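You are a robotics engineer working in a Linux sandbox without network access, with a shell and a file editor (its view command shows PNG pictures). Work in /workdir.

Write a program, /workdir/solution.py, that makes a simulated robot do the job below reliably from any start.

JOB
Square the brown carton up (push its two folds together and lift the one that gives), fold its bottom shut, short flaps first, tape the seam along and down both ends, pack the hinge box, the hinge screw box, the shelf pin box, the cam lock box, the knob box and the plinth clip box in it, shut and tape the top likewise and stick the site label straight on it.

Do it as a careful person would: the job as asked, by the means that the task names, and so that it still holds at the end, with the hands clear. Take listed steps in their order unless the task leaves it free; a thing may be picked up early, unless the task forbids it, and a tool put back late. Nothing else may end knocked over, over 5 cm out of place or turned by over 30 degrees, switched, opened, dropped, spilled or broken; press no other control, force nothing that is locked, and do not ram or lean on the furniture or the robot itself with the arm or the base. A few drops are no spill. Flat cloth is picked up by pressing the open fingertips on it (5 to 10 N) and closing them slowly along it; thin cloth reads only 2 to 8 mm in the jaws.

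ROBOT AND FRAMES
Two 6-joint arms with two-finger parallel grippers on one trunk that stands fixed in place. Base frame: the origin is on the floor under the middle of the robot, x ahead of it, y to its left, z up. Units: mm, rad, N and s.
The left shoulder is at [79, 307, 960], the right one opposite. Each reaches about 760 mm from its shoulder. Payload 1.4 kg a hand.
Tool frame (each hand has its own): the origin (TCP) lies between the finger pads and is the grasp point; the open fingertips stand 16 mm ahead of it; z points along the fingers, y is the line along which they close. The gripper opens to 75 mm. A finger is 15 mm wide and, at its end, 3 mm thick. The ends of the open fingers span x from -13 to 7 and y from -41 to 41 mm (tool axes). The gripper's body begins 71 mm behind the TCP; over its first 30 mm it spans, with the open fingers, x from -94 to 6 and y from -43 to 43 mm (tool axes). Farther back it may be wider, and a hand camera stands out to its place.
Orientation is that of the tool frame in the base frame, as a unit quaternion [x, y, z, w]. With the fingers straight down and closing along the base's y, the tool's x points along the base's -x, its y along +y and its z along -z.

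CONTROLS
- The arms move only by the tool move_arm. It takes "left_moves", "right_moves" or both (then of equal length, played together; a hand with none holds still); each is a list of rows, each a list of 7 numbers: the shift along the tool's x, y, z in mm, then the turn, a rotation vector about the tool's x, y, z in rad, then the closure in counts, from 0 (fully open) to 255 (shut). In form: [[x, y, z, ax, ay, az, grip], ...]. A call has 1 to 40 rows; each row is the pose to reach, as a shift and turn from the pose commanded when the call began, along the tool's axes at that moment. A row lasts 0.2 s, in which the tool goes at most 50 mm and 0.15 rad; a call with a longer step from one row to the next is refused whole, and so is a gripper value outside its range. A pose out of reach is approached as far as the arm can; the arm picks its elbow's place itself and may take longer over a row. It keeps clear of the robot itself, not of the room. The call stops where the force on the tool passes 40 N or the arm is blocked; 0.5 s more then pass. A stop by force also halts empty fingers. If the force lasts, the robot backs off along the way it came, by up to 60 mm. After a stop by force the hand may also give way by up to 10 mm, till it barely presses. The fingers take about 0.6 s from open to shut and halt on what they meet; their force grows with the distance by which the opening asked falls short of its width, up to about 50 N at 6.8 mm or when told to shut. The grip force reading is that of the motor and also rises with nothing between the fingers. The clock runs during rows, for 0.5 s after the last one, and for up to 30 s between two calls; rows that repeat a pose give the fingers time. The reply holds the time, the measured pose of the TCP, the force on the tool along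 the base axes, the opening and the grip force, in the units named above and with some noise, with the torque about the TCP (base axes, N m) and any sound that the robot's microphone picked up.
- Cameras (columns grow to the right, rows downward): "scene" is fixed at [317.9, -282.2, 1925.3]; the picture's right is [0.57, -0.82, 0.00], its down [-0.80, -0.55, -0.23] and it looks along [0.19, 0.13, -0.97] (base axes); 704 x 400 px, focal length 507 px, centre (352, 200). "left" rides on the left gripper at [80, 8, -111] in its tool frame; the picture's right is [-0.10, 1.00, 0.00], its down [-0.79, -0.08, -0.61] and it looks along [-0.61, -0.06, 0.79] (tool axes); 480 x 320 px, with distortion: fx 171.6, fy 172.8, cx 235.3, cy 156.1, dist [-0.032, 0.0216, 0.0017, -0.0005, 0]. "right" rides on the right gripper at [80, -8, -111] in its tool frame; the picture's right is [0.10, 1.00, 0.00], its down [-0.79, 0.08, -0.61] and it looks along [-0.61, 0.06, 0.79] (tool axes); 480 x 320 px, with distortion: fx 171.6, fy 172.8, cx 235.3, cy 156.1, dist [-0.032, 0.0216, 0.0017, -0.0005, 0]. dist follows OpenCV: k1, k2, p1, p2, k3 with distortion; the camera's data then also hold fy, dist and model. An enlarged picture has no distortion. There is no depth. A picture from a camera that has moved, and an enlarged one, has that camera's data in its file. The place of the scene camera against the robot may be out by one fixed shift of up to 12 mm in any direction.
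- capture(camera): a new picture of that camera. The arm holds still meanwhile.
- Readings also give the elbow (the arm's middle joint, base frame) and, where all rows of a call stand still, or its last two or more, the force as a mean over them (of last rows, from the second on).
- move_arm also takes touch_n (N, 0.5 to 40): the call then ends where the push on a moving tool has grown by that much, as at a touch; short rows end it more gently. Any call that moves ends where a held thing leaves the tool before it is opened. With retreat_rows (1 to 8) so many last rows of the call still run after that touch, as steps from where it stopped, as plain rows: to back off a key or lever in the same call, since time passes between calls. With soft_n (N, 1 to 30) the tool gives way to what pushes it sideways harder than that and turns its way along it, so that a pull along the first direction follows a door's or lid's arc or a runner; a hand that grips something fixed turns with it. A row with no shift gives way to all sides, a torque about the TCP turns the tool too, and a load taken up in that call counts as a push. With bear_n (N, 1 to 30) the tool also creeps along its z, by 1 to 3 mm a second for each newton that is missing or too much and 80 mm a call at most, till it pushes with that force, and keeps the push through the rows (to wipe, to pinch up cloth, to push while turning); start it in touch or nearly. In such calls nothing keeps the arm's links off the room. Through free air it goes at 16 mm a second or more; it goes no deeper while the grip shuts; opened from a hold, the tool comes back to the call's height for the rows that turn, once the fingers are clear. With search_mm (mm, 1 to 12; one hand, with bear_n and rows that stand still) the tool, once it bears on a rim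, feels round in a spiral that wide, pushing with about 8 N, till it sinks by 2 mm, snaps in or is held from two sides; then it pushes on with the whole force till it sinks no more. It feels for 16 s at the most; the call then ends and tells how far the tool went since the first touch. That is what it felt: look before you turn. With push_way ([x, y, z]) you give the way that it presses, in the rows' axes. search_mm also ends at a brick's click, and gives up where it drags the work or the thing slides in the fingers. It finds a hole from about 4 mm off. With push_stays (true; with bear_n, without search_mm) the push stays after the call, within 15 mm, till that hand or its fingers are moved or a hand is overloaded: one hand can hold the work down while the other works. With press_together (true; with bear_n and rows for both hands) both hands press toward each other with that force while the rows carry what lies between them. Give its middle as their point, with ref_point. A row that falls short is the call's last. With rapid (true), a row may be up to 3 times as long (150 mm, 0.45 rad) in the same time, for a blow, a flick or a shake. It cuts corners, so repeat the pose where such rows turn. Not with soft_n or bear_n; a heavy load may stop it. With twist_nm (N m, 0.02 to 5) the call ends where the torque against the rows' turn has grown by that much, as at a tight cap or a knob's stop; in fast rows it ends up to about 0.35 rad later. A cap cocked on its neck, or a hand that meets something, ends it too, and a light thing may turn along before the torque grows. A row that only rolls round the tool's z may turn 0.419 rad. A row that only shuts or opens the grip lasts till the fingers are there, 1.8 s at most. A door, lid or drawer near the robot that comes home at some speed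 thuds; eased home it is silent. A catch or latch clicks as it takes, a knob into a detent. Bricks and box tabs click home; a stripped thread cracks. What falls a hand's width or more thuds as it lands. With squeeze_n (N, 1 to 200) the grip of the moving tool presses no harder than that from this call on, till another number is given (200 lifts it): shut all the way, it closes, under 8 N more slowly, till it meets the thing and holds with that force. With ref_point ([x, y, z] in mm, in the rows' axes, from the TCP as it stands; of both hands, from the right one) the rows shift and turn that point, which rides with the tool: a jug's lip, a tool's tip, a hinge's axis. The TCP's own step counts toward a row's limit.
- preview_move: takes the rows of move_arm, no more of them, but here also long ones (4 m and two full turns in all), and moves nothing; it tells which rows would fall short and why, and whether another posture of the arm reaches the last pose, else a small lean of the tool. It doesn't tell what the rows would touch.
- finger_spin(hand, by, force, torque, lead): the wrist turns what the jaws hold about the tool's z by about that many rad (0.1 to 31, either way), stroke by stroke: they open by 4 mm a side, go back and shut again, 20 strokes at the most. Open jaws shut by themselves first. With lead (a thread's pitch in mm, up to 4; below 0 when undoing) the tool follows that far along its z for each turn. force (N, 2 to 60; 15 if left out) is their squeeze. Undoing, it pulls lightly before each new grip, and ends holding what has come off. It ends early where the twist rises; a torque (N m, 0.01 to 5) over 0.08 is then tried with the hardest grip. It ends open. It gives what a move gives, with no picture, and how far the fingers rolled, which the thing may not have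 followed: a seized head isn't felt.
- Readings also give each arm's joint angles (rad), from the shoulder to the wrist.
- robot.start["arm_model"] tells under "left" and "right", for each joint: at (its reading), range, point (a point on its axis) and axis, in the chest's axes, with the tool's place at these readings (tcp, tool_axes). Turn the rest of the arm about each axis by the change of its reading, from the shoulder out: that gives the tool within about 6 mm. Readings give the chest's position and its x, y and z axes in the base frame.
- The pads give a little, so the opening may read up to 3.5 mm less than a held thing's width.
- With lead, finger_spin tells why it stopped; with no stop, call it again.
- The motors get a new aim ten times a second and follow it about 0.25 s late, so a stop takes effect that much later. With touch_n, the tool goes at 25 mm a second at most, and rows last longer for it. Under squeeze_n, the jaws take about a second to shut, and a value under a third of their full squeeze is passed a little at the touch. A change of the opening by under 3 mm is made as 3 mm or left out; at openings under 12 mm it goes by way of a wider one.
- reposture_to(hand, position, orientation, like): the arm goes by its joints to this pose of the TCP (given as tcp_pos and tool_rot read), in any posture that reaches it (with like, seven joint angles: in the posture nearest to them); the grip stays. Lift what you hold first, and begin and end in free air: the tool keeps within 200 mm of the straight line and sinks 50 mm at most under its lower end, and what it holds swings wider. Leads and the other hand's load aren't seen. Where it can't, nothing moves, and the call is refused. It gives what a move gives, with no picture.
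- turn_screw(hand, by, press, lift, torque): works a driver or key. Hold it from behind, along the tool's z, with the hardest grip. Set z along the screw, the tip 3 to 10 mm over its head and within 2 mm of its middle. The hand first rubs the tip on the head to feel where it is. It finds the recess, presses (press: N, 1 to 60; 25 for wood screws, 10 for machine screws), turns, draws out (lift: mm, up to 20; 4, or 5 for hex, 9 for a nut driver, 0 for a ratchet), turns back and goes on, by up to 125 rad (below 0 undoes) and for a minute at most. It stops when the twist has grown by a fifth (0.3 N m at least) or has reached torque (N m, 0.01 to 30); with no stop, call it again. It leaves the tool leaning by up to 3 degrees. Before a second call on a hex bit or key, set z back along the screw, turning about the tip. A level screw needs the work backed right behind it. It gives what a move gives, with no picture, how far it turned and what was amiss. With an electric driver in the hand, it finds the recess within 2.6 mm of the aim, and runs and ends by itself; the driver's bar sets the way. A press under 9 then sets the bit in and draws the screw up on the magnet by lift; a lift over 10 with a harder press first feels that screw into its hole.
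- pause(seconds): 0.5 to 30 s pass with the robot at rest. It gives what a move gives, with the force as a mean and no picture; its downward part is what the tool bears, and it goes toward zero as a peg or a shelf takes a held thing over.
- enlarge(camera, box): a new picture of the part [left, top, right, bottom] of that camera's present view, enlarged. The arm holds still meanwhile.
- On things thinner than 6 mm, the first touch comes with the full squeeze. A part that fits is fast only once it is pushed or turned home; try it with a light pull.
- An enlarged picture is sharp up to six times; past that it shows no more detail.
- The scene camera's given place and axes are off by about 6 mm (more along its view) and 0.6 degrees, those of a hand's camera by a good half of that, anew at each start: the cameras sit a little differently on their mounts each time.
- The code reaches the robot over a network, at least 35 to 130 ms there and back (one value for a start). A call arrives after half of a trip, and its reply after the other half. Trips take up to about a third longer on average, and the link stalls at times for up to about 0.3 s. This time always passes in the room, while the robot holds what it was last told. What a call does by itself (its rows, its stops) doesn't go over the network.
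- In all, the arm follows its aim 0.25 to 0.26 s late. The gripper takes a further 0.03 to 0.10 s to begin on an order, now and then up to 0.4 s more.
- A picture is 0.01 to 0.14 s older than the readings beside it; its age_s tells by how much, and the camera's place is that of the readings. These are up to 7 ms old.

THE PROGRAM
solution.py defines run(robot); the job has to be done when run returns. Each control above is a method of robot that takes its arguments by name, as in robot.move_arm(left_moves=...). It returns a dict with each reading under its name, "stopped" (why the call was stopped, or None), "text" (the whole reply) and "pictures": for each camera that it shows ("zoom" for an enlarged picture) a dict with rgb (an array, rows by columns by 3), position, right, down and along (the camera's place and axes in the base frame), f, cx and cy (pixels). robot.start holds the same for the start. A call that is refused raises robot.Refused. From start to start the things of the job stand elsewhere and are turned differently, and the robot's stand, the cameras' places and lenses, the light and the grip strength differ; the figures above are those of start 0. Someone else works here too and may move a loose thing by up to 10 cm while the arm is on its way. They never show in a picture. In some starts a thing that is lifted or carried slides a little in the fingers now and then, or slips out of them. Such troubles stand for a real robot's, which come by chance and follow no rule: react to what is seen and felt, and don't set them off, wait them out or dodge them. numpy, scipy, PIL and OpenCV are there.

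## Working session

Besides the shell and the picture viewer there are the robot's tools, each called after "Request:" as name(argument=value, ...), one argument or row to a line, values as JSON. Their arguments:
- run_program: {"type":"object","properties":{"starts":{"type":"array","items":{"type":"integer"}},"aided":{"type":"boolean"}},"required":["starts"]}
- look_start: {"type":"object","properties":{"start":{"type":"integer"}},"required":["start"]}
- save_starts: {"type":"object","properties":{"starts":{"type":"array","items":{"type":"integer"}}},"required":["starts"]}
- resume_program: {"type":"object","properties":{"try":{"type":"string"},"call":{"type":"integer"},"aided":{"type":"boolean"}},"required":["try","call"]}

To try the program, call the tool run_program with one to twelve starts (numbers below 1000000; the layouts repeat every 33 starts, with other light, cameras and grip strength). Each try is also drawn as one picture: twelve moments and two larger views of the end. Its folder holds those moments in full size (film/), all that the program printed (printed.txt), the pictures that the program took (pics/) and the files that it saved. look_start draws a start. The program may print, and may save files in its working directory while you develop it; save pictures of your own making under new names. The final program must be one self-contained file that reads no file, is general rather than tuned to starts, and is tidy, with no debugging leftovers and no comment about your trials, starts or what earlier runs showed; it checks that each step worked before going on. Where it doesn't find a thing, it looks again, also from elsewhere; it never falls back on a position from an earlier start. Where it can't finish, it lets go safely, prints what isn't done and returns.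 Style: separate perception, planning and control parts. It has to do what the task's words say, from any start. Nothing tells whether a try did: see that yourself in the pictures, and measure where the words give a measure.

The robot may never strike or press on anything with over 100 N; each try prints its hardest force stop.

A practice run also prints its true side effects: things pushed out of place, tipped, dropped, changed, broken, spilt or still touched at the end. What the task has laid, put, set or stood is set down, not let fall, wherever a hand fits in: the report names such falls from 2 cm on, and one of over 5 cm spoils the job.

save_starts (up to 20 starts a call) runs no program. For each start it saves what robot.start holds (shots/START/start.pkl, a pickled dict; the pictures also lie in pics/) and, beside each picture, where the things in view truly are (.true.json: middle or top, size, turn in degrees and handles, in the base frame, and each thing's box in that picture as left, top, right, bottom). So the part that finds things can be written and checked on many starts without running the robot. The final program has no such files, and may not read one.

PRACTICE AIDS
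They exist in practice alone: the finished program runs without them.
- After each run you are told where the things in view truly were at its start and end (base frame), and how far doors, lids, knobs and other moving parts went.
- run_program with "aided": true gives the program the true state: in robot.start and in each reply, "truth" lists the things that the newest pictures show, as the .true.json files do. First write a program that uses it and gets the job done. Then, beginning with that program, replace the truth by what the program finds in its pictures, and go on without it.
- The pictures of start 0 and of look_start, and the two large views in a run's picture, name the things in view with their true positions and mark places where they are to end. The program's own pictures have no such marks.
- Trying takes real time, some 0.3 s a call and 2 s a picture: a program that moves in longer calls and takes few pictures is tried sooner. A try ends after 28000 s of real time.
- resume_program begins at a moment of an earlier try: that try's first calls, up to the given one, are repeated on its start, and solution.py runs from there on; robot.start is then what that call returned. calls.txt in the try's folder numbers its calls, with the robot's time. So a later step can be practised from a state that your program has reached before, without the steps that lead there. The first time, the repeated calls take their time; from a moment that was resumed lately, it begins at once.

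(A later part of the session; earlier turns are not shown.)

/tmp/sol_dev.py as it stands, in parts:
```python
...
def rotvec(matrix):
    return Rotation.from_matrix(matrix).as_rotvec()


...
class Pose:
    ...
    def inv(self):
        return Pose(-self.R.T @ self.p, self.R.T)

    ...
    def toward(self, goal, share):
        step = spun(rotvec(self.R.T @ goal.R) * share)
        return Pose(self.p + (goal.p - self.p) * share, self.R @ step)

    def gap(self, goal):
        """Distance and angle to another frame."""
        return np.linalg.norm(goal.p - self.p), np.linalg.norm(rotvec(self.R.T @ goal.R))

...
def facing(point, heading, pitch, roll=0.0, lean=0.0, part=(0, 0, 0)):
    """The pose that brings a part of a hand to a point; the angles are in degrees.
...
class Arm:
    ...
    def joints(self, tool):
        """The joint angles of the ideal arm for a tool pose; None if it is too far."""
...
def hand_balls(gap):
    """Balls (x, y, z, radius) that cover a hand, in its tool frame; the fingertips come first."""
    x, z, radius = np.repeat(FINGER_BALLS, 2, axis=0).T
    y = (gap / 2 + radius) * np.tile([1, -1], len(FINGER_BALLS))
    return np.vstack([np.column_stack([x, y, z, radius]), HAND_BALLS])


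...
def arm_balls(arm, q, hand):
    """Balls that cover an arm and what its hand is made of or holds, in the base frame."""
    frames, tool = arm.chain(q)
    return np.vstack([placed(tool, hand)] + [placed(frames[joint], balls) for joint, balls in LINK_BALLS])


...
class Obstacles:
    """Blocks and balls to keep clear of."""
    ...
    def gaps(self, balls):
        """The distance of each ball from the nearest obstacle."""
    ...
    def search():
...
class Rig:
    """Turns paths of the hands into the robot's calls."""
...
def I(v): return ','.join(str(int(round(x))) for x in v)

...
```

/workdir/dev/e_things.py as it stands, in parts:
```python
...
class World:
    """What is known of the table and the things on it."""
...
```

```bash
cd /workdir/dev; sed -n 1,260p g_moves.py
```

```text
# ======================================================================================
# Planning: the manoeuvres (their angles are in degrees)
# ======================================================================================

def sin(degrees):
    return math.sin(degrees * DEG)


def cos(degrees):
    return math.cos(degrees * DEG)


def tilted(point, axis, degrees):
    return Pose(point, turn(axis, degrees * DEG))


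class Manoeuvre:
    """The steps of one hand in a frame. Its choices, each listed best first, are made to suit the room."""

    side, choices = "right", {}

    def __init__(self, frame, **given):
        self.frame, self.ease = frame, 0.0
        vars(self).update(given)

    def varied(self, **changes):
        return type(self)(**{**vars(self), **changes})

    def step(self, pose, opening, force=NO_FORCE, part=TIP):
        return Step(self.frame @ pose, opening, self.frame.R @ force, part)

    def load(self):
        return Load()

    def outline(self):
        """Enough of its steps to judge the room that it needs; the first is where it begins."""
        raise NotImplementedError

    def reaches(self):
        """More steps that have to be within reach."""
        return []

    def aptness(self):
        """Below 1 if its choices don't go well together, below 0 if they can't work."""
        return 1.0

    def balls(self, arm):
        """Balls that cover the arm all through its outline."""
        load = self.load().balls
        return np.vstack([arm_balls(arm, arm.joints(step.pose), np.vstack([hand_balls(step.opening), load]))
                          for step in self.outline()])

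    def suited(self, arms, obstacles):
        """The same manoeuvre with its open choices made and its ease rated."""
        free = {name: values for name, values in self.choices.items() if name not in vars(self)}

        def variant(ranks):
            return self.varied(**{name: free[name][rank] for name, rank in zip(free, ranks)})

        def ease_of(ranks):
            trial = variant(ranks)
            arm = arms[trial.side]
            return min(ease(arm, trial.outline(), obstacles, trial.load()), trial.aptness(),
                       *(arm.room(step.pose) / (12 * DEG) for step in trial.reaches()))

        options = itertools.product(*(range(len(values)) for values in free.values()))
        best, found = choose(options, ease_of, lambda ranks: 0.06 * sum(ranks))
        return variant(best).varied(ease=found)


class Glance(Manoeuvre):
    """A hand's camera looks at the origin of the frame from that hand's side of the table."""

    choices = dict(distance=(400, 480, 320, 560), slope=(40, 28, 52, 18), bearing=(65, 45, 85, 25, 105),
                   roll=(90, 0, 180))

    def outline(self):
        bearing = -self.bearing if self.side == "left" else self.bearing
        camera = facing((0, 0, 0), bearing, self.slope, self.roll).stepped((0, 0, -self.distance))
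        return [self.step(camera @ self.camera.inv(), OPEN)]


class Slide(Manoeuvre):
    """A fingertip on the flat carton that takes it to a goal, together with one of the other hand."""

    choices = dict(pitch=(80, 70, 60, 52), lean=(10, 20), along=(0, -40, -80), heading=(0, -30, -60))

    def spot(self, sign):
        return vec(self.along, 160 * sign, 10)

    def at(self, share, up, down=0.0, drag=0.0):
        sign = 1 if self.side == "left" else -1
        frame = self.frame.toward(self.goal, share)
        pose = facing(self.spot(sign) + EZ * up, self.heading, self.pitch, 0, -self.lean * sign, TIP_CORNER)
        way = self.goal @ pose.p - self.frame @ pose.p
        return Step(frame @ pose, SHUT, way * drag / (1 + np.linalg.norm(way)) - EZ * down, TIP_CORNER)

    def aptness(self):
        """The fingertip only grips while the fingers point down by more than 45 degrees."""
        return (math.asin(-self.at(0, 0).pose.R[2, 2]) / DEG - 45) / 5

    def outline(self):
        return [self.at(0, 50), self.at(0, 0, 6), self.at(0.5, 0), self.at(1, 0, 6), self.at(1, 50)]


class Nudge(Slide):
    """One fingertip alone does the same with a box, from behind its middle so that it doesn't tip."""

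    choices, trust = dict(pitch=(80, 65, 50), lean=(0, 25, -25), heading=(0, -35, 35, -70, 70)), 0.3

    def spot(self, sign):
        way = self.frame.inv() @ self.goal.p
        return EZ * self.box.height - 6 * way / np.linalg.norm(way)


class Anchor(Manoeuvre):
    """The shut left hand on the table beside the left fold; later it shifts the carton and leans clear of it."""

    side, choices = "left", dict(pitch=(85, 75, 65, 55), lean=(22, 32, 42))

    def at(self, out, up, push=0.0, down=0.0, shifted=0.0, clear=0.0):
        clear = max(clear, np.interp(self.spread, (70, 100), (0, 1)))
        point = (self.along, 125 + out - self.shift * shifted, up)
        pose = facing(point, 0, self.pitch, 0, -self.lean - (45 - self.lean) * clear, TIP_CORNER)
        return self.step(pose, SHUT, vec(0, -push, -down), TIP_CORNER)

    def landing(self):
        return [self.at(5, 10), self.at(4, 4), self.at(0, 3), self.at(0, 0, down=8)]

    def shifting(self):
        return [self.at(0, 0, 2, 2), self.at(-2, 12, 3), self.at(-2, 12, 3, 0, 0.8, 0.3), self.at(-2, 12, 3, 0, 1, 1),
                self.at(0, 0, 2, 5, 1, 1)]

    def leaving(self):
        return [self.at(out, up, shifted=1, clear=1) for out, up in ((0, 0), (8, 20), (60, 75), (150, 130))]

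    def outline(self):
        return [self.at(10, 50), self.at(5, 8), self.at(0, 8, shifted=1, clear=1), *self.leaving()[1:]]

    def reaches(self):
        return self.landing() + self.shifting()


class Fork(Manoeuvre):
    """The open right hand on the right fold: one pad pushes it, and the other finger keeps the top wall down."""

    choices = dict(pitch=(88, 80, 72, 64, 56))
    LEAN = 14.0
    PAD_END = vec(7, -OPEN / 2, 16)
    drop = FULL_DROP = OPEN * sin(LEAN)

    @staticmethod
    def force(spread):
        """Sideways and upward: the push toward the other fold that bends the walls at this angle."""
        torque = np.interp(spread, (30, 45), (560, 450))
        return vec(240 + 170 * cos(spread), -170 * sin(spread)) * torque / (170 * 240 * sin(spread))

    def at(self, y, z, push=0.0, lift=0.0):
        pose = facing((self.along - 7, y, z), 0, self.pitch, 0, self.LEAN, self.PAD_END)
        return self.step(pose, OPEN, vec(0, push, lift), self.PAD_END)

    def on(self, spread, effort=1.0, shifted=0.0, off=0.0, down=0.0):
        push, lift = self.force(spread) * effort
        y = -123 - 170 * cos(spread) + self.drop * min(sin(self.LEAN), cos(spread) / sin(spread)) - self.shift * shifted
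        return self.at(y - min(off, 15), 6 + 170 * sin(spread) - self.drop + off, push, lift - down)

    def seated(self, tool, spread):
        """The same manoeuvre for a fingertip that has come to sit this far below the fold."""
        height = (self.frame.inv() @ tool @ self.PAD_END)[2]
        return self.varied(drop=np.clip(6 + 170 * sin(spread) - height, 0, self.FULL_DROP))

    def entry(self):
        if self.spread < Carton.STILL_FLAT / DEG:
            return [self.at(-306, 60), self.at(-306, 8)]
        return [self.on(self.spread, 0, off=off) for off in (50, 8)]

    def outline(self):
        return [*self.entry(), self.on(max(self.spread, 45)), self.on(75), self.on(75, shifted=1),
                self.on(145, shifted=1), self.on(85, 0, 1, 50)]


class StandUp(Manoeuvre):
    """Hooks the lying carton's upper flap, pinches it, carries the carton to a goal and tips it onto its far end.

    The frame and the goal lie on the edge that it tips over.
    """

    choices = dict(hook=(30, 35, 40, 45), hang=(80, 75, 70, 65), roll=(90, -90))

    def at(self, share, tilt, pitch, opening, slack=0.0, up=0.0, back=0.0):
        edge = self.frame.toward(self.goal, share).moved(EZ * up)
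        flap_end = edge @ tilted((0, 0, 0), EY, tilt) @ tilted((-self.length, 0, 174), EY, pitch - tilt)
        return Step(flap_end @ facing((22 - back, 0, slack), 0, 0, self.roll), opening)

    def entry(self):
        return [self.at(0, 0, self.hook, 70, slack, back=back) for slack, back in ((-8, 28), (22, 0))]

    def raised(self):
        """The tilt at which the flap is pinched: well before the carton would topple by itself."""
        return min(self.hook, self.length / 6.6)

    def hooking(self):
        return [self.at(0, self.raised() * share, self.hook, opening, slack)
                for share, opening, slack in ((0.33, 56, 24), (0.66, 42, 18), (1, 26, 10))]

    def pinch(self):
        return self.at(0, self.raised(), self.hook, SHUT)

    def carrying(self):
        tilts = {share: self.hook + (self.hang - self.hook) * share for share in (0.1, 0.25, 0.5, 0.75, 1)}
        return [self.at(share, tilt, tilt, SHUT, up=16) for share, tilt in tilts.items()]

    def tipping(self):
        rows = *[(self.hang, SHUT)] * 3, *[(self.hang, 24)] * 4, (82, 36), (85, 50)
        return [self.at(1, tilt, self.hang, opening) for tilt, opening in rows]

    def leaving(self):
        return self.at(1, 85, self.hang, 50, back=60)

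    def outline(self):
        return [*self.entry(), self.pinch(), *self.carrying()[2::2], self.tipping()[-1], self.leaving()]

    def balls(self, arm):
        """The other hand has to keep clear of the carton's ends too."""
        ends = [step.pose @ (x, 0, z) for step in self.outline() for x in (-100, 100) for z in (10, 100)]
        return np.vstack([super().balls(arm), balls_at(ends, 60)])


class Drag(Manoeuvre):
    """The right hand pinches the upright near flap from above and draws the carton to a goal.

    Both frames lie on the crease.
    """

    choices, along, angle = dict(pitch=(90, 75, 60, 50)), 0.0, 0.0

    def at(self, share, back, opening):
        pose = tilted((0, 0, 0), EY, self.angle) @ facing((0, self.along, 64), -90, self.pitch, part=EZ * back)
        return Step(self.frame.toward(self.goal, share) @ pose, opening)

    def outline(self):
        return [self.at(0, 55, 45), self.at(0, 0, 45), self.at(1, 0, 45), self.at(1, 55, 45)]


class EndDrag(Drag):
    """The same with the left hand at the end of the flap, bent by any angle; the left flap has to be down."""

    side, choices, along = "left", dict(pitch=(5, 12, 20)), 103.0


class RightFlap(Manoeuvre):
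    """The right hand pinches the right flap, bends it and pushes it down; the frame lies on its crease."""

    choices = dict(pitch=(75, 68, 61))
    REACH = 54.0

    def on(self, angle, lean, opening, reach=REACH, off=2.0, force=NO_FORCE):
        point = (-5, reach * sin(angle) - off * cos(angle), reach * cos(angle) + off * sin(angle))
```

```bash
cd /workdir/dev; sed -n 1,230p p_skills.py; cat exp/snap.py; sed -n 76,86p ../runs/121_start95/calls.txt | cut -c1-400
```

```text
# ======================================================================================
# Control: the steps of the job
# ======================================================================================

class Skill:
    """What all steps of the job have in common."""

    def __init__(self, job):
        self.job, self.rig, self.world, self.eyes, self.planner = job, job.rig, job.world, job.eyes, job.planner
        self.carton, self.gun, self.left, self.right = job.world.carton, job.world.gun, job.rig.left, job.rig.right

    def approach(self, thing, *manoeuvres, among_boxes=False):
        """Go to where the manoeuvres begin, look at the thing once more and shift them to match."""
        before, middle = thing.place, thing.corners().mean(0)
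        log('plan', *map(dm, manoeuvres))  # dev
        if ease_of_all(*manoeuvres) < 0:
            raise Trouble(f"the hands have no room to work on the {thing.name}")
        self.line_up(manoeuvres, middle)
        stood = [hand.aim for hand in self.rig.hands.values()]
        self.eyes.find(thing)
        shift, angle = before.gap(thing.place)
        if shift > 12 or angle > 6 * DEG:
            raise Trouble(f"the {thing.name} is not where it was")
        if among_boxes and self.eyes.boxes_moved():
            raise Trouble("a box is not where it was")
        if stood != [hand.aim for hand in self.rig.hands.values()]:
            self.line_up(manoeuvres, middle)
        return [each.varied(frame=thing.place @ before.inv() @ each.frame) for each in manoeuvres]

    def line_up(self, manoeuvres, point):
        """Take the hands to where the manoeuvres begin; an idle hand gives way and watches a point."""
        first, second = (self.rig.hands[side] for side in (manoeuvres[0].side, other(manoeuvres[0].side)))
        if not second.busy:
            self.eyes.give_way(second, point, manoeuvres[0].balls(first.arm))
        for manoeuvre in manoeuvres:
            self.rig.travel(self.rig.hands[manoeuvre.side], manoeuvre.outline()[0], self.world.blocks())

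    def together(self, plans, speed, steps_of):
        self.rig.move(speed, settle=2, **{plan.side: steps_of(plan) for plan in plans})

    def slide(self, thing, *plans):
        """Press fingertips on a thing and draw it over the table."""
        plans = self.approach(thing, *plans)
        self.together(plans, 60, lambda plan: [plan.at(0, 0), plan.at(0, 0, 6)])
        self.together(plans, 60, lambda plan: [plan.at(0, 0, 6, 1.7), plan.at(1, 0, 6, 2.3)])
        thing.place = plans[0].goal @ plans[0].frame.inv() @ thing.place
        self.together(plans, 60, lambda plan: [plan.at(1, 0, 6), plan.at(1, 0), plan.at(1, 50)])

    def look_at_carton(self, spread_doubt=1.0, flap_doubt=3.0, **expected):
        """Locate the carton, whose spread and flaps may differ by so many degrees from what is expected."""
        vars(self.carton).update(expected, doubt=np.append(spread_doubt, np.broadcast_to(flap_doubt, 4)) * DEG)
        self.eyes.find(self.carton)
        self.carton.doubt = np.minimum(self.carton.doubt, 3 * DEG)
        carton_truth()  # dev

    def pinch(self, hand, step, way_back, squeeze=Grasp.squeeze):
        """Shut the fingers on a flap; a stiff one that is bent forces a light grip open."""
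        self.rig.move(20, settle=4, squeeze_n=squeeze, **{hand.side: step})
        if not 1.5 < hand.gap < 7:
            self.rig.move(100, **{hand.side: [40.0, 40.0, *way_back]})
            raise Trouble("the fingers missed the flap")

    def pick(self, thing, grasp, up):
        """Take hold of a thing and lift it; returns the grasp as it was made."""
        return self.lift(thing, self.seize(thing, grasp), up)

    def seize(self, thing, grasp):
        grasp, = self.approach(thing, grasp)
        hand = self.rig.hands[grasp.side]
        self.rig.move(60, settle=1, **{hand.side: grasp.at(0, grasp.opening)})
        self.rig.move(15, settle=4, squeeze_n=grasp.squeeze, **{hand.side: grasp.at(0, SHUT)})
        if not hand.holds(thing):
            self.rig.move(**{hand.side: [grasp.opening] * 3 + grasp.outline()[:1]})
            raise Trouble(f"the fingers did not close on the {thing.name} as they should")
        thing.taken_from, thing.loose = thing.home, False
        hand.take(thing, grasp)
        return grasp

    def lift(self, thing, grasp, up):
        hand = self.rig.hands[grasp.side]
        self.rig.move(70, **{hand.side: grasp.at(up, SHUT)})
        st('lifted', [hand.side])  # dev
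        if not hand.holds(thing):
            raise Trouble(f"the {thing.name} slipped out of the fingers")
        return grasp

    def put(self, thing, grasp):
        """From above the grasp's frame: set the thing down there, rise and see that it lies there."""
        hand = self.rig.hands[grasp.side]
        self.rig.move(70, settle=2, **{hand.side: grasp.at(-1, SHUT)})
        hand.set_free()
        thing.loose, thing.place = True, grasp.frame
        self.rig.move(**{hand.side: [grasp.at(0, SHUT), *[grasp.opening] * 3, grasp.outline()[0]]})
        self.eyes.find(thing)

    def bring(self, thing, grasp):
        self.rig.travel(self.rig.hands[grasp.side], grasp.at(grasp.rise, SHUT), self.world.blocks())
        self.put(thing, grasp)

    def recover(self, hands):
        """After a trouble: stop pushing, back off, and put what is still held back where it was taken."""
        for hand in hands:
            if hand.thing and not hand.holds(hand.thing):
                hand.thing.fell(hand.place_of_load(self.world.height))
                hand.set_free()
        self.rig.stop_pushing(hands)
        empty = [hand for hand in hands if not hand.thing]
        for hand in empty:
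            self.rig.let_go(hand)
        for hand in hands:
            if hand.thing:
                self.put_back(hand, empty)

    def put_back(self, hand, idle_hands):
        """Put what a hand holds where it was taken, or else lower it till it rests on something."""
        for _ in range(2):
            with contextlib.suppress(Trouble):
                self.bring(hand.thing, hand.grasp)
            if not hand.thing:
                return
            self.eyes.clear_away(idle_hands)
        with contextlib.suppress(Trouble):
            drop = hand.at.p[2] - self.world.height - 25
            self.rig.move(25, touch_n=12, **{hand.side: hand.at.moved(-EZ * drop)})
        hand.thing.fell(hand.place_of_load(self.world.height))
        self.rig.let_go(hand)


class Squarer(Skill):
    """Opens the flat carton into a square tube."""

    def __init__(self, job):
        super().__init__(job)
        self.height, self.push, self.good_enough = 8.5, 18.0, Planner.GOOD

    def square(self):
        while self.carton.spread < Carton.STILL_FLAT and self.make_room():
            pass
        anchor, fork, _ = self.planner.squaring()
        fork, anchor = self.approach(self.carton, fork, anchor, among_boxes=True)
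        self.rig.move(80, left=anchor.landing(), right=fork.entry())
        if self.carton.spread < Carton.STILL_FLAT:
            self.pop(anchor, fork)
        self.overbend(anchor, fork)
        self.look_at_carton(15)
        if self.carton.spread < 82 * DEG:
            raise Trouble("the carton springs back")

    def look_again(self):
        """After a trouble the carton may stand open by any angle."""
        self.carton.doubt = vec(10, 1, 1, 1, 1) * DEG
        self.carton.other_states = [self.carton.opened(spread * DEG, 0) for spread in (2, 20, 40, 65, 90)]
        self.eyes.find(self.carton)
        self.carton.doubt = np.minimum(self.carton.doubt, 2 * DEG)

    def make_room(self):
        """Move the gun and the flat carton if the hands need it; True if the carton should be judged again."""
        gun_place, carton_place = self.planner.making_room(self.good_enough)
        if gun_place:
            self.job.taper.lay_gun(gun_place)
        if carton_place:
            self.slide(self.carton, *self.planner.sliding(carton_place))
            self.look_at_carton(1, 0.5)
        self.good_enough /= 3
        return carton_place and self.good_enough > 0.04

    def bend(self, anchor, fork, spreads, **state):
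        pushes = [max(0.0, fork.force(spread)[0] - 1.5) for spread in spreads]
        self.rig.move(80, settle=2, left=[anchor.at(0, 0, push, 8, **state) for push in pushes],
                      right=[fork.on(spread, shifted=state.get("shifted", 0), down=1) for spread in spreads])

    def pop(self, anchor, fork):
        """Push the two folds together and lift the right one; what is felt sets the next attempt."""
        _, y, z = self.meet_fold(fork)
        self.rig.move(60, left=anchor.at(0, 0, 7, 9), right=fork.at(y, z, 9))
        flat = self.span()
        log('   flat', flat, fork.frame.inv() @ self.right.at @ Fork.PAD_END, fork.frame.inv() @ self.left.at @ TIP_CORNER)  # dev
        if flat > 385:
            self.rig.move(60, settle=5, left=[anchor.at(0, 0, push - 1, 10) for push in (9, self.push)],
                          right=[fork.at(y, z + 24, push, 0.5 - push / 18) for push in (9, self.push)])
        if self.span() < 380:
            self.height -= 1.5
            raise Trouble("a finger slipped over the fold")
        self.bend(anchor, fork, (20, 28, 36, 45))
        log('   span', flat - self.span())  # dev
        if not 7 < flat - self.span() < 32:
            self.height, self.push = self.height + 0.9, min(self.push + 4, 26)
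            raise Trouble("the carton did not open")
        vars(self.carton).update(vars(self.carton.opened(40 * DEG, 0)))

    def span(self):
        return np.linalg.norm(self.right.at @ Fork.PAD_END - self.left.at @ TIP_CORNER)

    def meet_fold(self, fork):
        """Feel for the table, then bring the fingertip against the end of the fold; returns where it is."""
        def tip_after(*points):
            self.rig.move(40, settle=2, right=[fork.at(*point) for point in points])
            return fork.frame.inv() @ self.right.at @ Fork.PAD_END

        wanted = tip_after((-306, 8), (-306, -3, 0, -3))[2] + self.height
        aimed = 2 * wanted - tip_after((-306, wanted), (-297, wanted))[2]
        return tip_after((-280, aimed))

    def overbend(self, anchor, fork):
        """Bend the walls well past square, since they spring back."""
        spread = max(75.0, self.carton.spread / DEG)
        self.bend(anchor, fork, np.linspace(self.carton.spread / DEG, spread, 5))
        fork = fork.seated(self.right.at, spread)
        vars(self.carton).update(vars(self.carton.opened(88 * DEG, fork.shift)))
        self.rig.move(40, 0.2, left=anchor.shifting(),
                      right=[fork.on(spread, 0.8, share, down=1) for share in (0, 0, 0.8, 1, 1)])
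        self.bend(anchor, fork, (90, 100, 108), shifted=1, clear=1)
        fork = fork.seated(self.right.at, 108)
        self.rig.move(150, left=[anchor.at(0, 0, 0, 5, 1, 1), *anchor.leaving()], right=fork.on(108, 0.4, 1, down=6))
        self.rig.move(80, settle=30, right=[fork.on(each, 0.4, 1, down=5) for each in (115, 123, 131, 139)])
        easing = (135, 0), (120, 0), (105, 2), (90, 8), (85, 50)
        self.rig.move(80, right=[fork.on(each, 0, 1, off) for each, off in easing])


class Turner(Skill):
    """Stands the carton up and lays it down."""

    def stand_up(self):
        if not self.carton.lying:
            return
        plan, = self.approach(self.carton, self.planner.standing_up(self.carton), among_boxes=True)
        self.carton.other_states = [self.carton.supposed(lying=False, place=plan.frame.stepped(plan.landing))]
        self.rig.move(100, right=plan.entry() + plan.hooking())
def run(robot):
    s = robot.start
    def show(tag, s): print(tag, [(k, s[k]) for k in s if 'finger_gap' in k or 'grasp_force' in k])
    show('start', s)
    side = 'left' if s['right_finger_gap'] > 60 else 'right'
    for n in (35, 45, 200):
        show(n, robot.move_arm(**{side + '_moves': [[0, 0, 0, 0, 0, 0, 255]] * 8}, squeeze_n=n))
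76 127.6 s move_arm
77 127.6 s enlarge
78 127.7 s enlarge
79 127.8 s enlarge
80 130.4 s move_arm
81 130.5 s enlarge
82 131.3 s move_arm
83 132.5 s move_arm
84 134.3 s move_arm
85 134.4 s enlarge
86 134.5 s enlarge
```

```bash
cd /workdir/dev; cat build.py; cat exp/s.py; cat devtools.py | head -120
```

```text
import sys,glob
# usage: build.py exp.py [checkpoint.pkl]   |  build.py final
parts=sorted(glob.glob('/workdir/dev/[a-z]_*.py'))
src=''.join(open(p).read() for p in parts)
if sys.argv[1]=='final':
    src=''.join(l for l in src.splitlines(True) if not l.rstrip().endswith('# dev'))
else:
    src+=open('/workdir/dev/devtools.py').read()+'\nRESUME = %r\n'%([open(a,'rb').read() for a in sys.argv[2:]],)+open(sys.argv[1]).read()
compile(src,'solution.py','exec')
open('/workdir/solution.py','w').write(src)
LAST = 99


# ---------------- development aids (not part of the final program) ----------------
import traceback, pickle, json, time, sys, io, zlib
np.set_printoptions(precision=1, suppress=True, linewidth=170)
_LOG = ['']; DRY = False; STRICT = False; _G = globals()
def log(*a):
    _LOG.append(' '.join(f'{x:.2f}' if isinstance(x, float) else str(x) for x in a))
    with open('log.txt', 'w') as f: f.write('\n'.join(_LOG) + '\n')
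def I(v): return ','.join(str(int(round(x))) for x in v)

class Spy:
    def __init__(self, robot, n0=0):
        self._r = robot; self.n = n0; self.Refused = robot.Refused; self.start = robot.start
        self.truth = {t['name']: t for t in robot.start.get('truth', [])}; self.fresh = list(self.truth); self.clock = 0
    def __getattr__(self, name):
        f = getattr(self._r, name)
        def call(**k):
            r = f(**k); self.n += 1
            self.clock = r.get('clock', self.clock)
            if r.get('truth'):
                self.truth.update({t['name']: t for t in r['truth']}); self.fresh = [t['name'] for t in r['truth']]
            extra = [l for l in r['text'].split('\n') if not l.startswith(('clock', 'left_', 'right_', 'chest', 'taken', 'left joints', 'right joints', 'stops so far'))]
            if extra and name not in ('enlarge',): log('   !!', self.n, ' | '.join(extra).replace('; the commanded pose is now the measured one','').replace(', approached as far as the arm can',''))
            if r.get('stopped') and STRICT: raise RuntimeError(r['stopped'])
            return r
        return call

class _P(pickle.Pickler):
    def persistent_id(self, o):
        if isinstance(o, type) and _G.get(o.__name__) is o and o.__name__ != 'Rotation': return o.__name__
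        if isinstance(o, Spy): return 'ROBOT'
def dumps(o):
    b = io.BytesIO(); _P(b).dump(o); return zlib.compress(b.getvalue(), 3)
def loads(b, robot=None):
    class U(pickle.Unpickler):
        def persistent_load(self, k): return robot if k == 'ROBOT' else _G[k]
    return U(io.BytesIO(zlib.decompress(b))).load()

def checkpoint(job, name):
    job.rig.note(job.rig.robot.pause(seconds=0.5))
    for v in job.eyes.wide.values(): v.rgb = None
    with open(f'cp_{name}.pkl', 'wb') as f: f.write(dumps((job.rig.robot.n, job)))
    log('== checkpoint', name, 'call', job.rig.robot.n, f't{job.rig.robot.clock:.0f}')

def begin(robot):
    spy = Spy(robot)
    if not RESUME: job = Job(spy)
    else:
        spy.n, job = min((loads(b, spy) for b in RESUME), key=lambda c: sum(math.dist(h.read.p, robot.start[s + '_tcp_pos']) for s, h in c[1].rig.hands.items())); job.equip(); job.planner.rated = {}; vars(job.world.carton).setdefault('sealed', False); [vars(h).setdefault('thing', None) for h in job.rig.hands.values()]; job.world.boxes.sort(key=lambda b: [k[0] for k in Box.KINDS].index(b.name))
    _G['JOB'] = job
    return job

def st(tag, sides=SIDES):
    rig = JOB.rig
    log(f'[{rig.robot.n}] {tag}', *[f'| {s[0]} tip {I(h.at @ TIP)} lag {I(h.at.p - h.aim.p)} push {I(h.push())} g{h.gap:.1f}' for s, h in rig.hands.items() if s in sides])

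def zoom(centre, radius, camera='scene'):
    v = JOB.eyes.whole(camera); c = np.array(centre, float)
    return JOB.eyes.view(camera, [c + v.pose.R[:, 1] * radius, c - v.pose.R[:, 1] * radius])

def carton_truth():
    r = JOB.rig.robot; T = r.truth; out = []
    for n in sorted(r.fresh):
        t = T[n]
        if n == 'brown carton': out.append(f"carton {I(t['centre'])} yaw {t['yaw']} tilt {t['tilt']}")
        elif 'carton' in n and 'now' in t and (abs(t['now']) > 1.5): out.append(''.join(w[0] for w in n.split()[2:]) + f" {t['now']:.0f}")
    if out: log('    truth:', ', '.join(out))

def why(P, m, *touched, balls=None):
    arm = P.arms[m.side]; w = P.world; worst = (9, '')
    groups = {'table': w.blocks()[:1], 'stand': list(w.STAND), **{t.name[:6]: t.blocks() for t in w.things() if t.name not in [x.name for x in touched]}}
    for k, s in enumerate(m.outline()):
        r = arm.room(s.pose); q = arm.joints(s.pose)
        worst = min(worst, (r / 12 / DEG, f'step{k} joints {None if q is None else I(q / DEG)}'))
        if q is None: continue
        worst = min(worst, (arm.room(arm.aim(s, m.load())) / 6 / DEG, f'step{k} aim'))
        B = arm_balls(arm, q, np.vstack([hand_balls(s.opening), m.load().balls])); want = wanted_gaps(B)
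        for n, b in groups.items():
            g = Obstacles(b).gaps(B); i = np.argmin(g / want); worst = min(worst, (g[i] / want[i], f'step{k} ball{i} {n} {g[i]:.0f}mm'))
        if balls is not None:
            g = Obstacles(w.STAND[:1], balls).gaps(B); i = np.argmin(g / want); worst = min(worst, (g[i] / want[i] + 1e-6, f'step{k} ball{i} balls {g[i]:.0f}mm'))
    return worst[1]
def dm(m): return type(m).__name__ + '(' + ' '.join(f'{getattr(m, k, None)}' for k in m.choices) + f') {m.ease:.2f}'

PEEK = True; SAVE = True
def peek(centre=None, radius=230):
    if PEEK and not DRY and JOB.world.carton.place:
        c = JOB.world.carton; v = zoom(c.place.p + (0, 0, 100) if centre is None else centre, radius); carton_truth()
        cv2.imwrite(f'peek_{JOB.rig.robot.n:04d}.jpg', v.rgb[..., ::-1])
def overlay(v,things=(),scale=1.0,hid=True):
    im=v.rgb[...,::-1].copy()
    if hid: im[v.hidden>0.5]=(im[v.hidden>0.5]*0.7+np.array([70,0,70])).clip(0,255)
    for t in things:
        if t.place:
            for s in t.solids():
                p=v.project(t.place@s)
                if np.abs(p).max()<5000: cv2.polylines(im,[cv2.convexHull((p*8).round().astype(np.int32))],True,(0,255,0),1,cv2.LINE_AA,3)
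    return cv2.resize(im,None,fx=scale,fy=scale,interpolation=cv2.INTER_AREA)
def seen(t, was, views, last, fits):
    extra = f' spread {t.spread / DEG:.0f} flaps {I(t.flaps / DEG)}' if isinstance(t, Carton) else ''
    text = f'  saw {t.name} by {"".join(v.camera[0] for v in views)} {last} ' + (f'at {I(t.place.p[:2])}/{t.place.yaw / DEG:.0f} moved {I(t.place.p[:2] - was.p[:2])}/{(t.place.yaw - was.yaw) / DEG:.1f}{extra}' if fits else 'FAILED')
    if 'JOB' not in _G: return print(text)
    n = JOB.rig.robot.n; log(f'[{n}]' + text)
    if SAVE:
        cv2.imwrite(f'saw_{n:04d}.jpg', np.hstack([overlay(v, [t], 320 / v.size[1]) for v in views]))
        slim = [copy.copy(v) for v in views]
        for v in slim: vars(v).pop('tone', None)
        open(f'saw_{n:04d}.pkl', 'wb').write(dumps((t.supposed(place=was), slim)))
FIRST = None; LAST = 99
def dev_step(job, k, step):
    if k < (getattr(job, 'at_step', 0) if FIRST is None else FIRST) or k > LAST + 1: return False
    if k > getattr(job, 'at_step', 0): job.at_step = k; checkpoint(job, f'{k:02d}'); _LOG[-1] += ' -> ' + step.__name__
    return k <= LAST
```

```bash
cd /workdir/dev; cat > exp/body.py <<'EOF'
def run(robot):
    rig = Rig(robot)
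    names = ['finger'] * 20 + ['wrist0', 'wrist1'] + ['palm'] * 5 + ['mount0', 'mount1', 'camera'] + ['upper'] * 2 + ['fore'] * 6 + ['w'] * 2
    def test(side, a, b, tag):
        hand = rig.hands[side]
        high = facing((380, a.p[1], 1000), 0, 85)
        rows = []
        for pose in (high, a, b):
            s = hand.read.inv() @ pose
            rows.append([*s.p.tolist(), *rotvec(s.R).tolist(), 0])
        text = robot.preview_move(**{side + '_moves': rows})['text']
        m = re.search(r'row 3: the arm would meet the robot.s body; short by ([\d.]+) mm', text)
        if not m or 'row 2' in text or 'row 1' in text:
            return print(tag, text[:200].replace('\n', ' '))
        stop = b.toward(a, float(m[1]) / a.gap(b)[0])
        B = arm_balls(hand.arm, hand.arm.joints(stop), hand_balls(75))
        g = Obstacles(World.STAND).gaps(B); k = np.argsort(g)[:2]
        print(tag, 'tcp', I(stop.p), [(names[i], I(B[i]), round(g[i])) for i in k])
    for side, y in (('left', -150), ('left', 100), ('right', -150), ('right', 100)):
        for heading, pitch, z in ((0, 85, 760), (30, 80, 765), (-30, 80, 765), (0, 70, 765), (0, 85, 790), (0, 85, 815), (0, 55, 770)):
            test(side, facing((400, y, z), heading, pitch), facing((200, y, z), heading, pitch), f'{side} y{y} h{heading} p{pitch} z{z}')
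    for x in (230, 250, 270, 290):
        test('right', facing((x, 0, 900), 0, 88), facing((x, 0, 760), 0, 88), f'down x{x}')
    for pitch, z in ((30, 800), (30, 850), (45, 780), (60, 760), (15, 880), (15, 910)):
        for roll in (90, -90):
            test('right', facing((560, -100, z), 10, pitch, roll), facing((250, -100, z), 10, pitch, roll), f'roll {roll} p{pitch} z{z}')
EOF
python3 build.py exp/body.py
```

```text
(no output)
```

Request:
run_program(
  starts=[95],
  aided=true,
)

```text
start 95: the program ran to its end; ended at 4 s after 44 calls; force stops 0; side effects: none; picture: runs/122_start95/film.png
truly, at the start (base frame, mm): brown carton middle [378.0, -272.0, 742.0], turned -59.0 degrees; hinge box middle [264.0, 32.0, 758.0], turned 173.0 degrees; brown carton inside top [340.0, -295.0, 828.0], turned -59.0 degrees; hinge screw box middle [269.0, 162.0, 756.0], turned 112.0 degrees; shelf pin box middle [407.0, 1.0, 754.0], turned -12.0 degrees; cam lock box middle [378.0, 155.0, 757.0], turned -76.0 degrees; knob box middle [301.0, -55.0, 759.0], turned -80.0 degrees; plinth clip box middle [494.0, 138.0, 757.0], turned 133.0 degrees; site label middle [561.0, 8.0, 815.0], turned -104.0 degrees; brown carton left bottom flap middle [283.0, -288.0, 749.0], turned to 0.0 degrees (shut 90.0, open 0.0); brown carton left wall middle [360.0, -242.0, 749.0], turned to 2.0 degrees (shut 90.0, open 0.0); brown carton front bottom flap middle [298.0, -320.0, 742.0], turned to 0.0 degrees (shut 90.0, open 0.0); brown carton left top flap middle [437.0, -196.0, 749.0], turned to 0.0 degrees (shut 90.0, open 0.0); brown carton front top flap middle [459.0, -224.0, 742.0], turned to 0.0 degrees (shut 90.0, open 0.0); brown carton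 back bottom flap middle [385.0, -466.0, 752.0], turned to 0.0 degrees (shut 90.0, open 0.0); brown carton back wall middle [465.0, -418.0, 752.0], turned to 178.0 degrees (shut 90.0, open 0.0)
truly, at the end (base frame, mm): brown carton middle [378.0, -272.0, 742.0], turned -59.0 degrees; hinge box middle [264.0, 32.0, 758.0], turned 173.0 degrees; brown carton inside top [340.0, -295.0, 828.0], turned -59.0 degrees; hinge screw box middle [269.0, 162.0, 756.0], turned 112.0 degrees; shelf pin box middle [407.0, 1.0, 754.0], turned -12.0 degrees; cam lock box middle [378.0, 155.0, 757.0], turned -76.0 degrees; knob box middle [301.0, -55.0, 759.0], turned -80.0 degrees; plinth clip box middle [494.0, 138.0, 757.0], turned 133.0 degrees; site label middle [561.0, 8.0, 815.0], turned -104.0 degrees; brown carton left bottom flap middle [283.0, -288.0, 749.0], turned to 0.0 degrees (shut 90.0, open 0.0); brown carton left wall middle [360.0, -242.0, 749.0], turned to 2.0 degrees (shut 90.0, open 0.0); brown carton front bottom flap middle [298.0, -320.0, 742.0], turned to 0.0 degrees (shut 90.0, open 0.0); brown carton left top flap middle [437.0, -196.0, 749.0], turned to 0.0 degrees (shut 90.0, open 0.0); brown carton front top flap middle [459.0, -224.0, 742.0], turned to 0.0 degrees (shut 90.0, open 0.0); brown carton back bottom flap middle [385.0, -466.0, 752.0], turned to 0.0 degrees (shut 90.0, open 0.0); brown carton back wall middle [465.0, -418.0, 752.0], turned to 178.0 degrees (shut 90.0, open 0.0)
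truly, parts that move: brown carton left bottom flap turns from 90 (shut) to 0 (open) degrees: 0 at the start, 0 to 0 on the way, 0 at the end; brown carton left wall turns from 90 (shut) to 0 (open) degrees: 2 at the start, 2 to 2 on the way, 2 at the end; brown carton front bottom flap turns from 90 (shut) to 0 (open) degrees: 0 at the start, 0 to 0 on the way, 0 at the end; brown carton left top flap turns from 90 (shut) to 0 (open) degrees: 0 at the start, 0 to 0 on the way, 0 at the end; brown carton front top flap turns from 90 (shut) to 0 (open) degrees: 0 at the start, 0 to 0 on the way, 0 at the end; brown carton back bottom flap turns from 90 (shut) to 0 (open) degrees: 0 at the start, 0 to 0 on the way, 0 at the end; brown carton back wall turns from 90 (shut) to 0 (open) degrees: 178 at the start, 178 to 178 on the way, 178 at the end
d; no clear posture reaches the last pose from here; it does with the tool tur
down x230 right hand would fall short: row 1 (row 1: joint 4 at its end (1 is at the shoulder); short by 47.0 mm and 0.017 rad; another posture of the arm reaches the last pose)
down x250 right hand would fall short: row 1 (row 1: joint 4 at its end (1 is at the shoulder); short by 47.0 mm and 0.017 rad; another posture of the arm reaches the last pose)
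down x270 right hand would fall short: row 1 (row 1: joint 4 at its end (1 is at the shoulder); short by 47.0 mm and 0.017 rad; another posture of the arm reaches the last pose)
down x290 right hand would fall short: row 1 (row 1: joint 4 at its end (1 is at the shoulder); short by 47.0 mm and 0.017 rad; another posture of the arm reaches the last pose)
roll 90 p30 z800 tcp 311,-100,800 [('w', '177,-168,883,40', -33), ('fore', '137,-213,927,45', -10)]
roll -90 p30 z800 tcp 325,-100,800 [('w', '176,-82,883,40', -34), ('fore', '150,-129,934,45', -3)]
roll 90 p30 z850 right hand would fall short: row 3 (row 3: joint 3, 6 at its end (1 is at the shoulder); short by 30.0 mm and 0.0 rad; no clear posture reaches the last pose from here; it does with the tool turned by
roll -90 p30 z850 tcp 272,-100,850 [('wrist0', '188,-70,895,32', -14), ('wrist1', '158,-75,913,32', -11)]
roll 90 p45 z780 right hand would fall short: row 3 (row 3: joint 6 at its end (1 is at the shoulder); short by 45.0 mm and 0.0 rad; no clear posture reaches the last pose from here; it does with the tool turned by [0
roll -90 p45 z780 tcp 286,-100,780 [('w', '163,-77,898,40', -34), ('wrist1', '191,-72,868,32', -11)]
roll 90 p60 z760 right hand would fall short: row 3 (row 3: joint 6 at its end (1 is at the shoulder); short by 45.0 mm and 0.0 rad; no clear posture reaches the last pose from here; it does with the tool turned by [0
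roll -90 p60 z760 tcp 261,-100,760 [('w', '171,-71,904,40', -28), ('wrist1', '192,-68,868,32', -10)]
roll 90 p15 z880 right hand would fall short: row 3 (row 3: joint 3, 4 at its end (1 is at the shoulder); short by 77.0 mm and 0.0 rad; no clear posture reaches the last pose from here)
roll -90 p15 z880 tcp 263,-100,880 [('wrist0', '170,-72,903,32', -21), ('palm', '173,-38,876,19', -16)]
roll 90 p15 z910 right hand would fall short: row 3 (row 3: joint 3 at its end (1 is at the shoulder); short by 72.0 mm and 0.0 rad; no clear posture reaches the last pose from here; it does with the tool turned by [0
roll -90 p15 z910 every row is in reach
```

```bash
cd /workdir; cut -c1-190 runs/122_start95/printed.txt | head -30
```

```text
left y-150 h0 p85 z760 left hand would fall short: row 1, 2, 3 (row 1: joint 4 at its end (1 is at the shoulder); short by 170.0 mm and 0.017 rad; no clear posture reaches the last pose from
left y-150 h30 p80 z765 left hand would fall short: row 1, 2, 3 (row 1: joint 4 at its end (1 is at the shoulder); short by 170.0 mm and 0.017 rad; no clear posture reaches the last pose fro
left y-150 h-30 p80 z765 left hand would fall short: row 1, 2, 3 (row 1: joint 4 at its end (1 is at the shoulder); short by 170.0 mm and 0.017 rad; no clear posture reaches the last pose fr
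left y-150 h0 p70 z765 left hand would fall short: row 1, 2, 3 (row 1: joint 4 at its end (1 is at the shoulder); short by 170.0 mm and 0.017 rad; no clear posture reaches the last pose from
left y-150 h0 p85 z790 left hand would fall short: row 1, 2, 3 (row 1: joint 4 at its end (1 is at the shoulder); short by 170.0 mm and 0.017 rad; no clear posture reaches the last pose from
left y-150 h0 p85 z815 left hand would fall short: row 1, 2, 3 (row 1: joint 4 at its end (1 is at the shoulder); short by 170.0 mm and 0.017 rad; no clear posture reaches the last pose from
left y-150 h0 p55 z770 left hand would fall short: row 1, 2, 3 (row 1: joint 4 at its end (1 is at the shoulder); short by 170.0 mm and 0.017 rad; no clear posture reaches the last pose from
left y100 h0 p85 z760 tcp 259,100,760 [('camera', '170,100,865,21', -21), ('mount1', '204,100,868,12', 22)]
left y100 h30 p80 z765 tcp 263,100,765 [('camera', '178,51,861,21', -13), ('mount1', '208,68,867,12', 26)]
left y100 h-30 p80 z765 tcp 257,100,765 [('camera', '172,149,861,21', -19), ('mount1', '202,132,867,12', 20)]
left y100 h0 p70 z765 tcp 302,100,765 [('camera', '189,100,843,21', -2), ('mount1', '221,100,855,12', 39)]
left y100 h0 p85 z790 every row is in reach
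left y100 h0 p85 z815 every row is in reach
left y100 h0 p55 z770 tcp 319,100,770 [('camera', '189,100,816,21', -2), ('mount1', '218,100,836,12', 36)]
right y-150 h0 p85 z760 tcp 264,-150,760 [('camera', '175,-150,865,21', -16), ('mount1', '209,-150,868,12', 27)]
right y-150 h30 p80 z765 tcp 261,-150,765 [('camera', '176,-199,861,21', -15), ('mount1', '206,-182,867,12', 24)]
right y-150 h-30 p80 z765 tcp 266,-150,765 [('camera', '181,-101,861,21', -10), ('mount1', '211,-118,867,12', 29)]
right y-150 h0 p70 z765 tcp 304,-150,765 [('camera', '191,-150,843,21', 0), ('mount1', '223,-150,855,12', 41)]
right y-150 h0 p85 z790 every row is in reach
right y-150 h0 p85 z815 every row is in reach
right y-150 h0 p55 z770 tcp 319,-150,770 [('camera', '189,-150,816,21', -2), ('mount1', '218,-150,836,12', 36)]
right y100 h0 p85 z760 right hand would fall short: row 1, 2, 3 (row 1: joint 4 at its end (1 is at the shoulder); short by 140.0 mm and 0.035 rad; no clear posture reaches the last pose fro
right y100 h30 p80 z765 right hand would fall short: row 1, 2, 3 (row 1: joint 4 at its end (1 is at the shoulder); short by 140.0 mm and 0.035 rad; no clear posture reaches the last pose fr
right y100 h-30 p80 z765 right hand would fall short: row 1, 2, 3 (row 1: joint 4 at its end (1 is at the shoulder); short by 140.0 mm and 0.035 rad; no clear posture reaches the last pose f
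right y100 h0 p70 z765 right hand would fall short: row 1, 2, 3 (row 1: joint 4 at its end (1 is at the shoulder); short by 140.0 mm and 0.035 rad; no clear posture reaches the last pose fro
right y100 h0 p85 z790 right hand would fall short: row 1, 2 (row 1: joint 4 at its end (1 is at the shoulder); short by 140.0 mm and 0.035 rad; another posture of the arm reaches the last p
right y100 h0 p85 z815 right hand would fall short: row 1, 2 (row 1: joint 4 at its end (1 is at the shoulder); short by 140.0 mm and 0.035 rad; another posture of the arm reaches the last p
right y100 h0 p55 z770 right hand would fall short: row 1, 2, 3 (row 1: joint 4 at its end (1 is at the shoulder); short by 140.0 mm and 0.035 rad; no clear posture reaches the last pose fro
down x230 right hand would fall short: row 1 (row 1: joint 4 at its end (1 is at the shoulder); short by 47.0 mm and 0.017 rad; another posture of the arm reaches the last pose)
down x250 right hand would fall short: row 1 (row 1: joint 4 at its end (1 is at the shoulder); short by 47.0 mm and 0.017 rad; another posture of the arm reaches the last pose)
```

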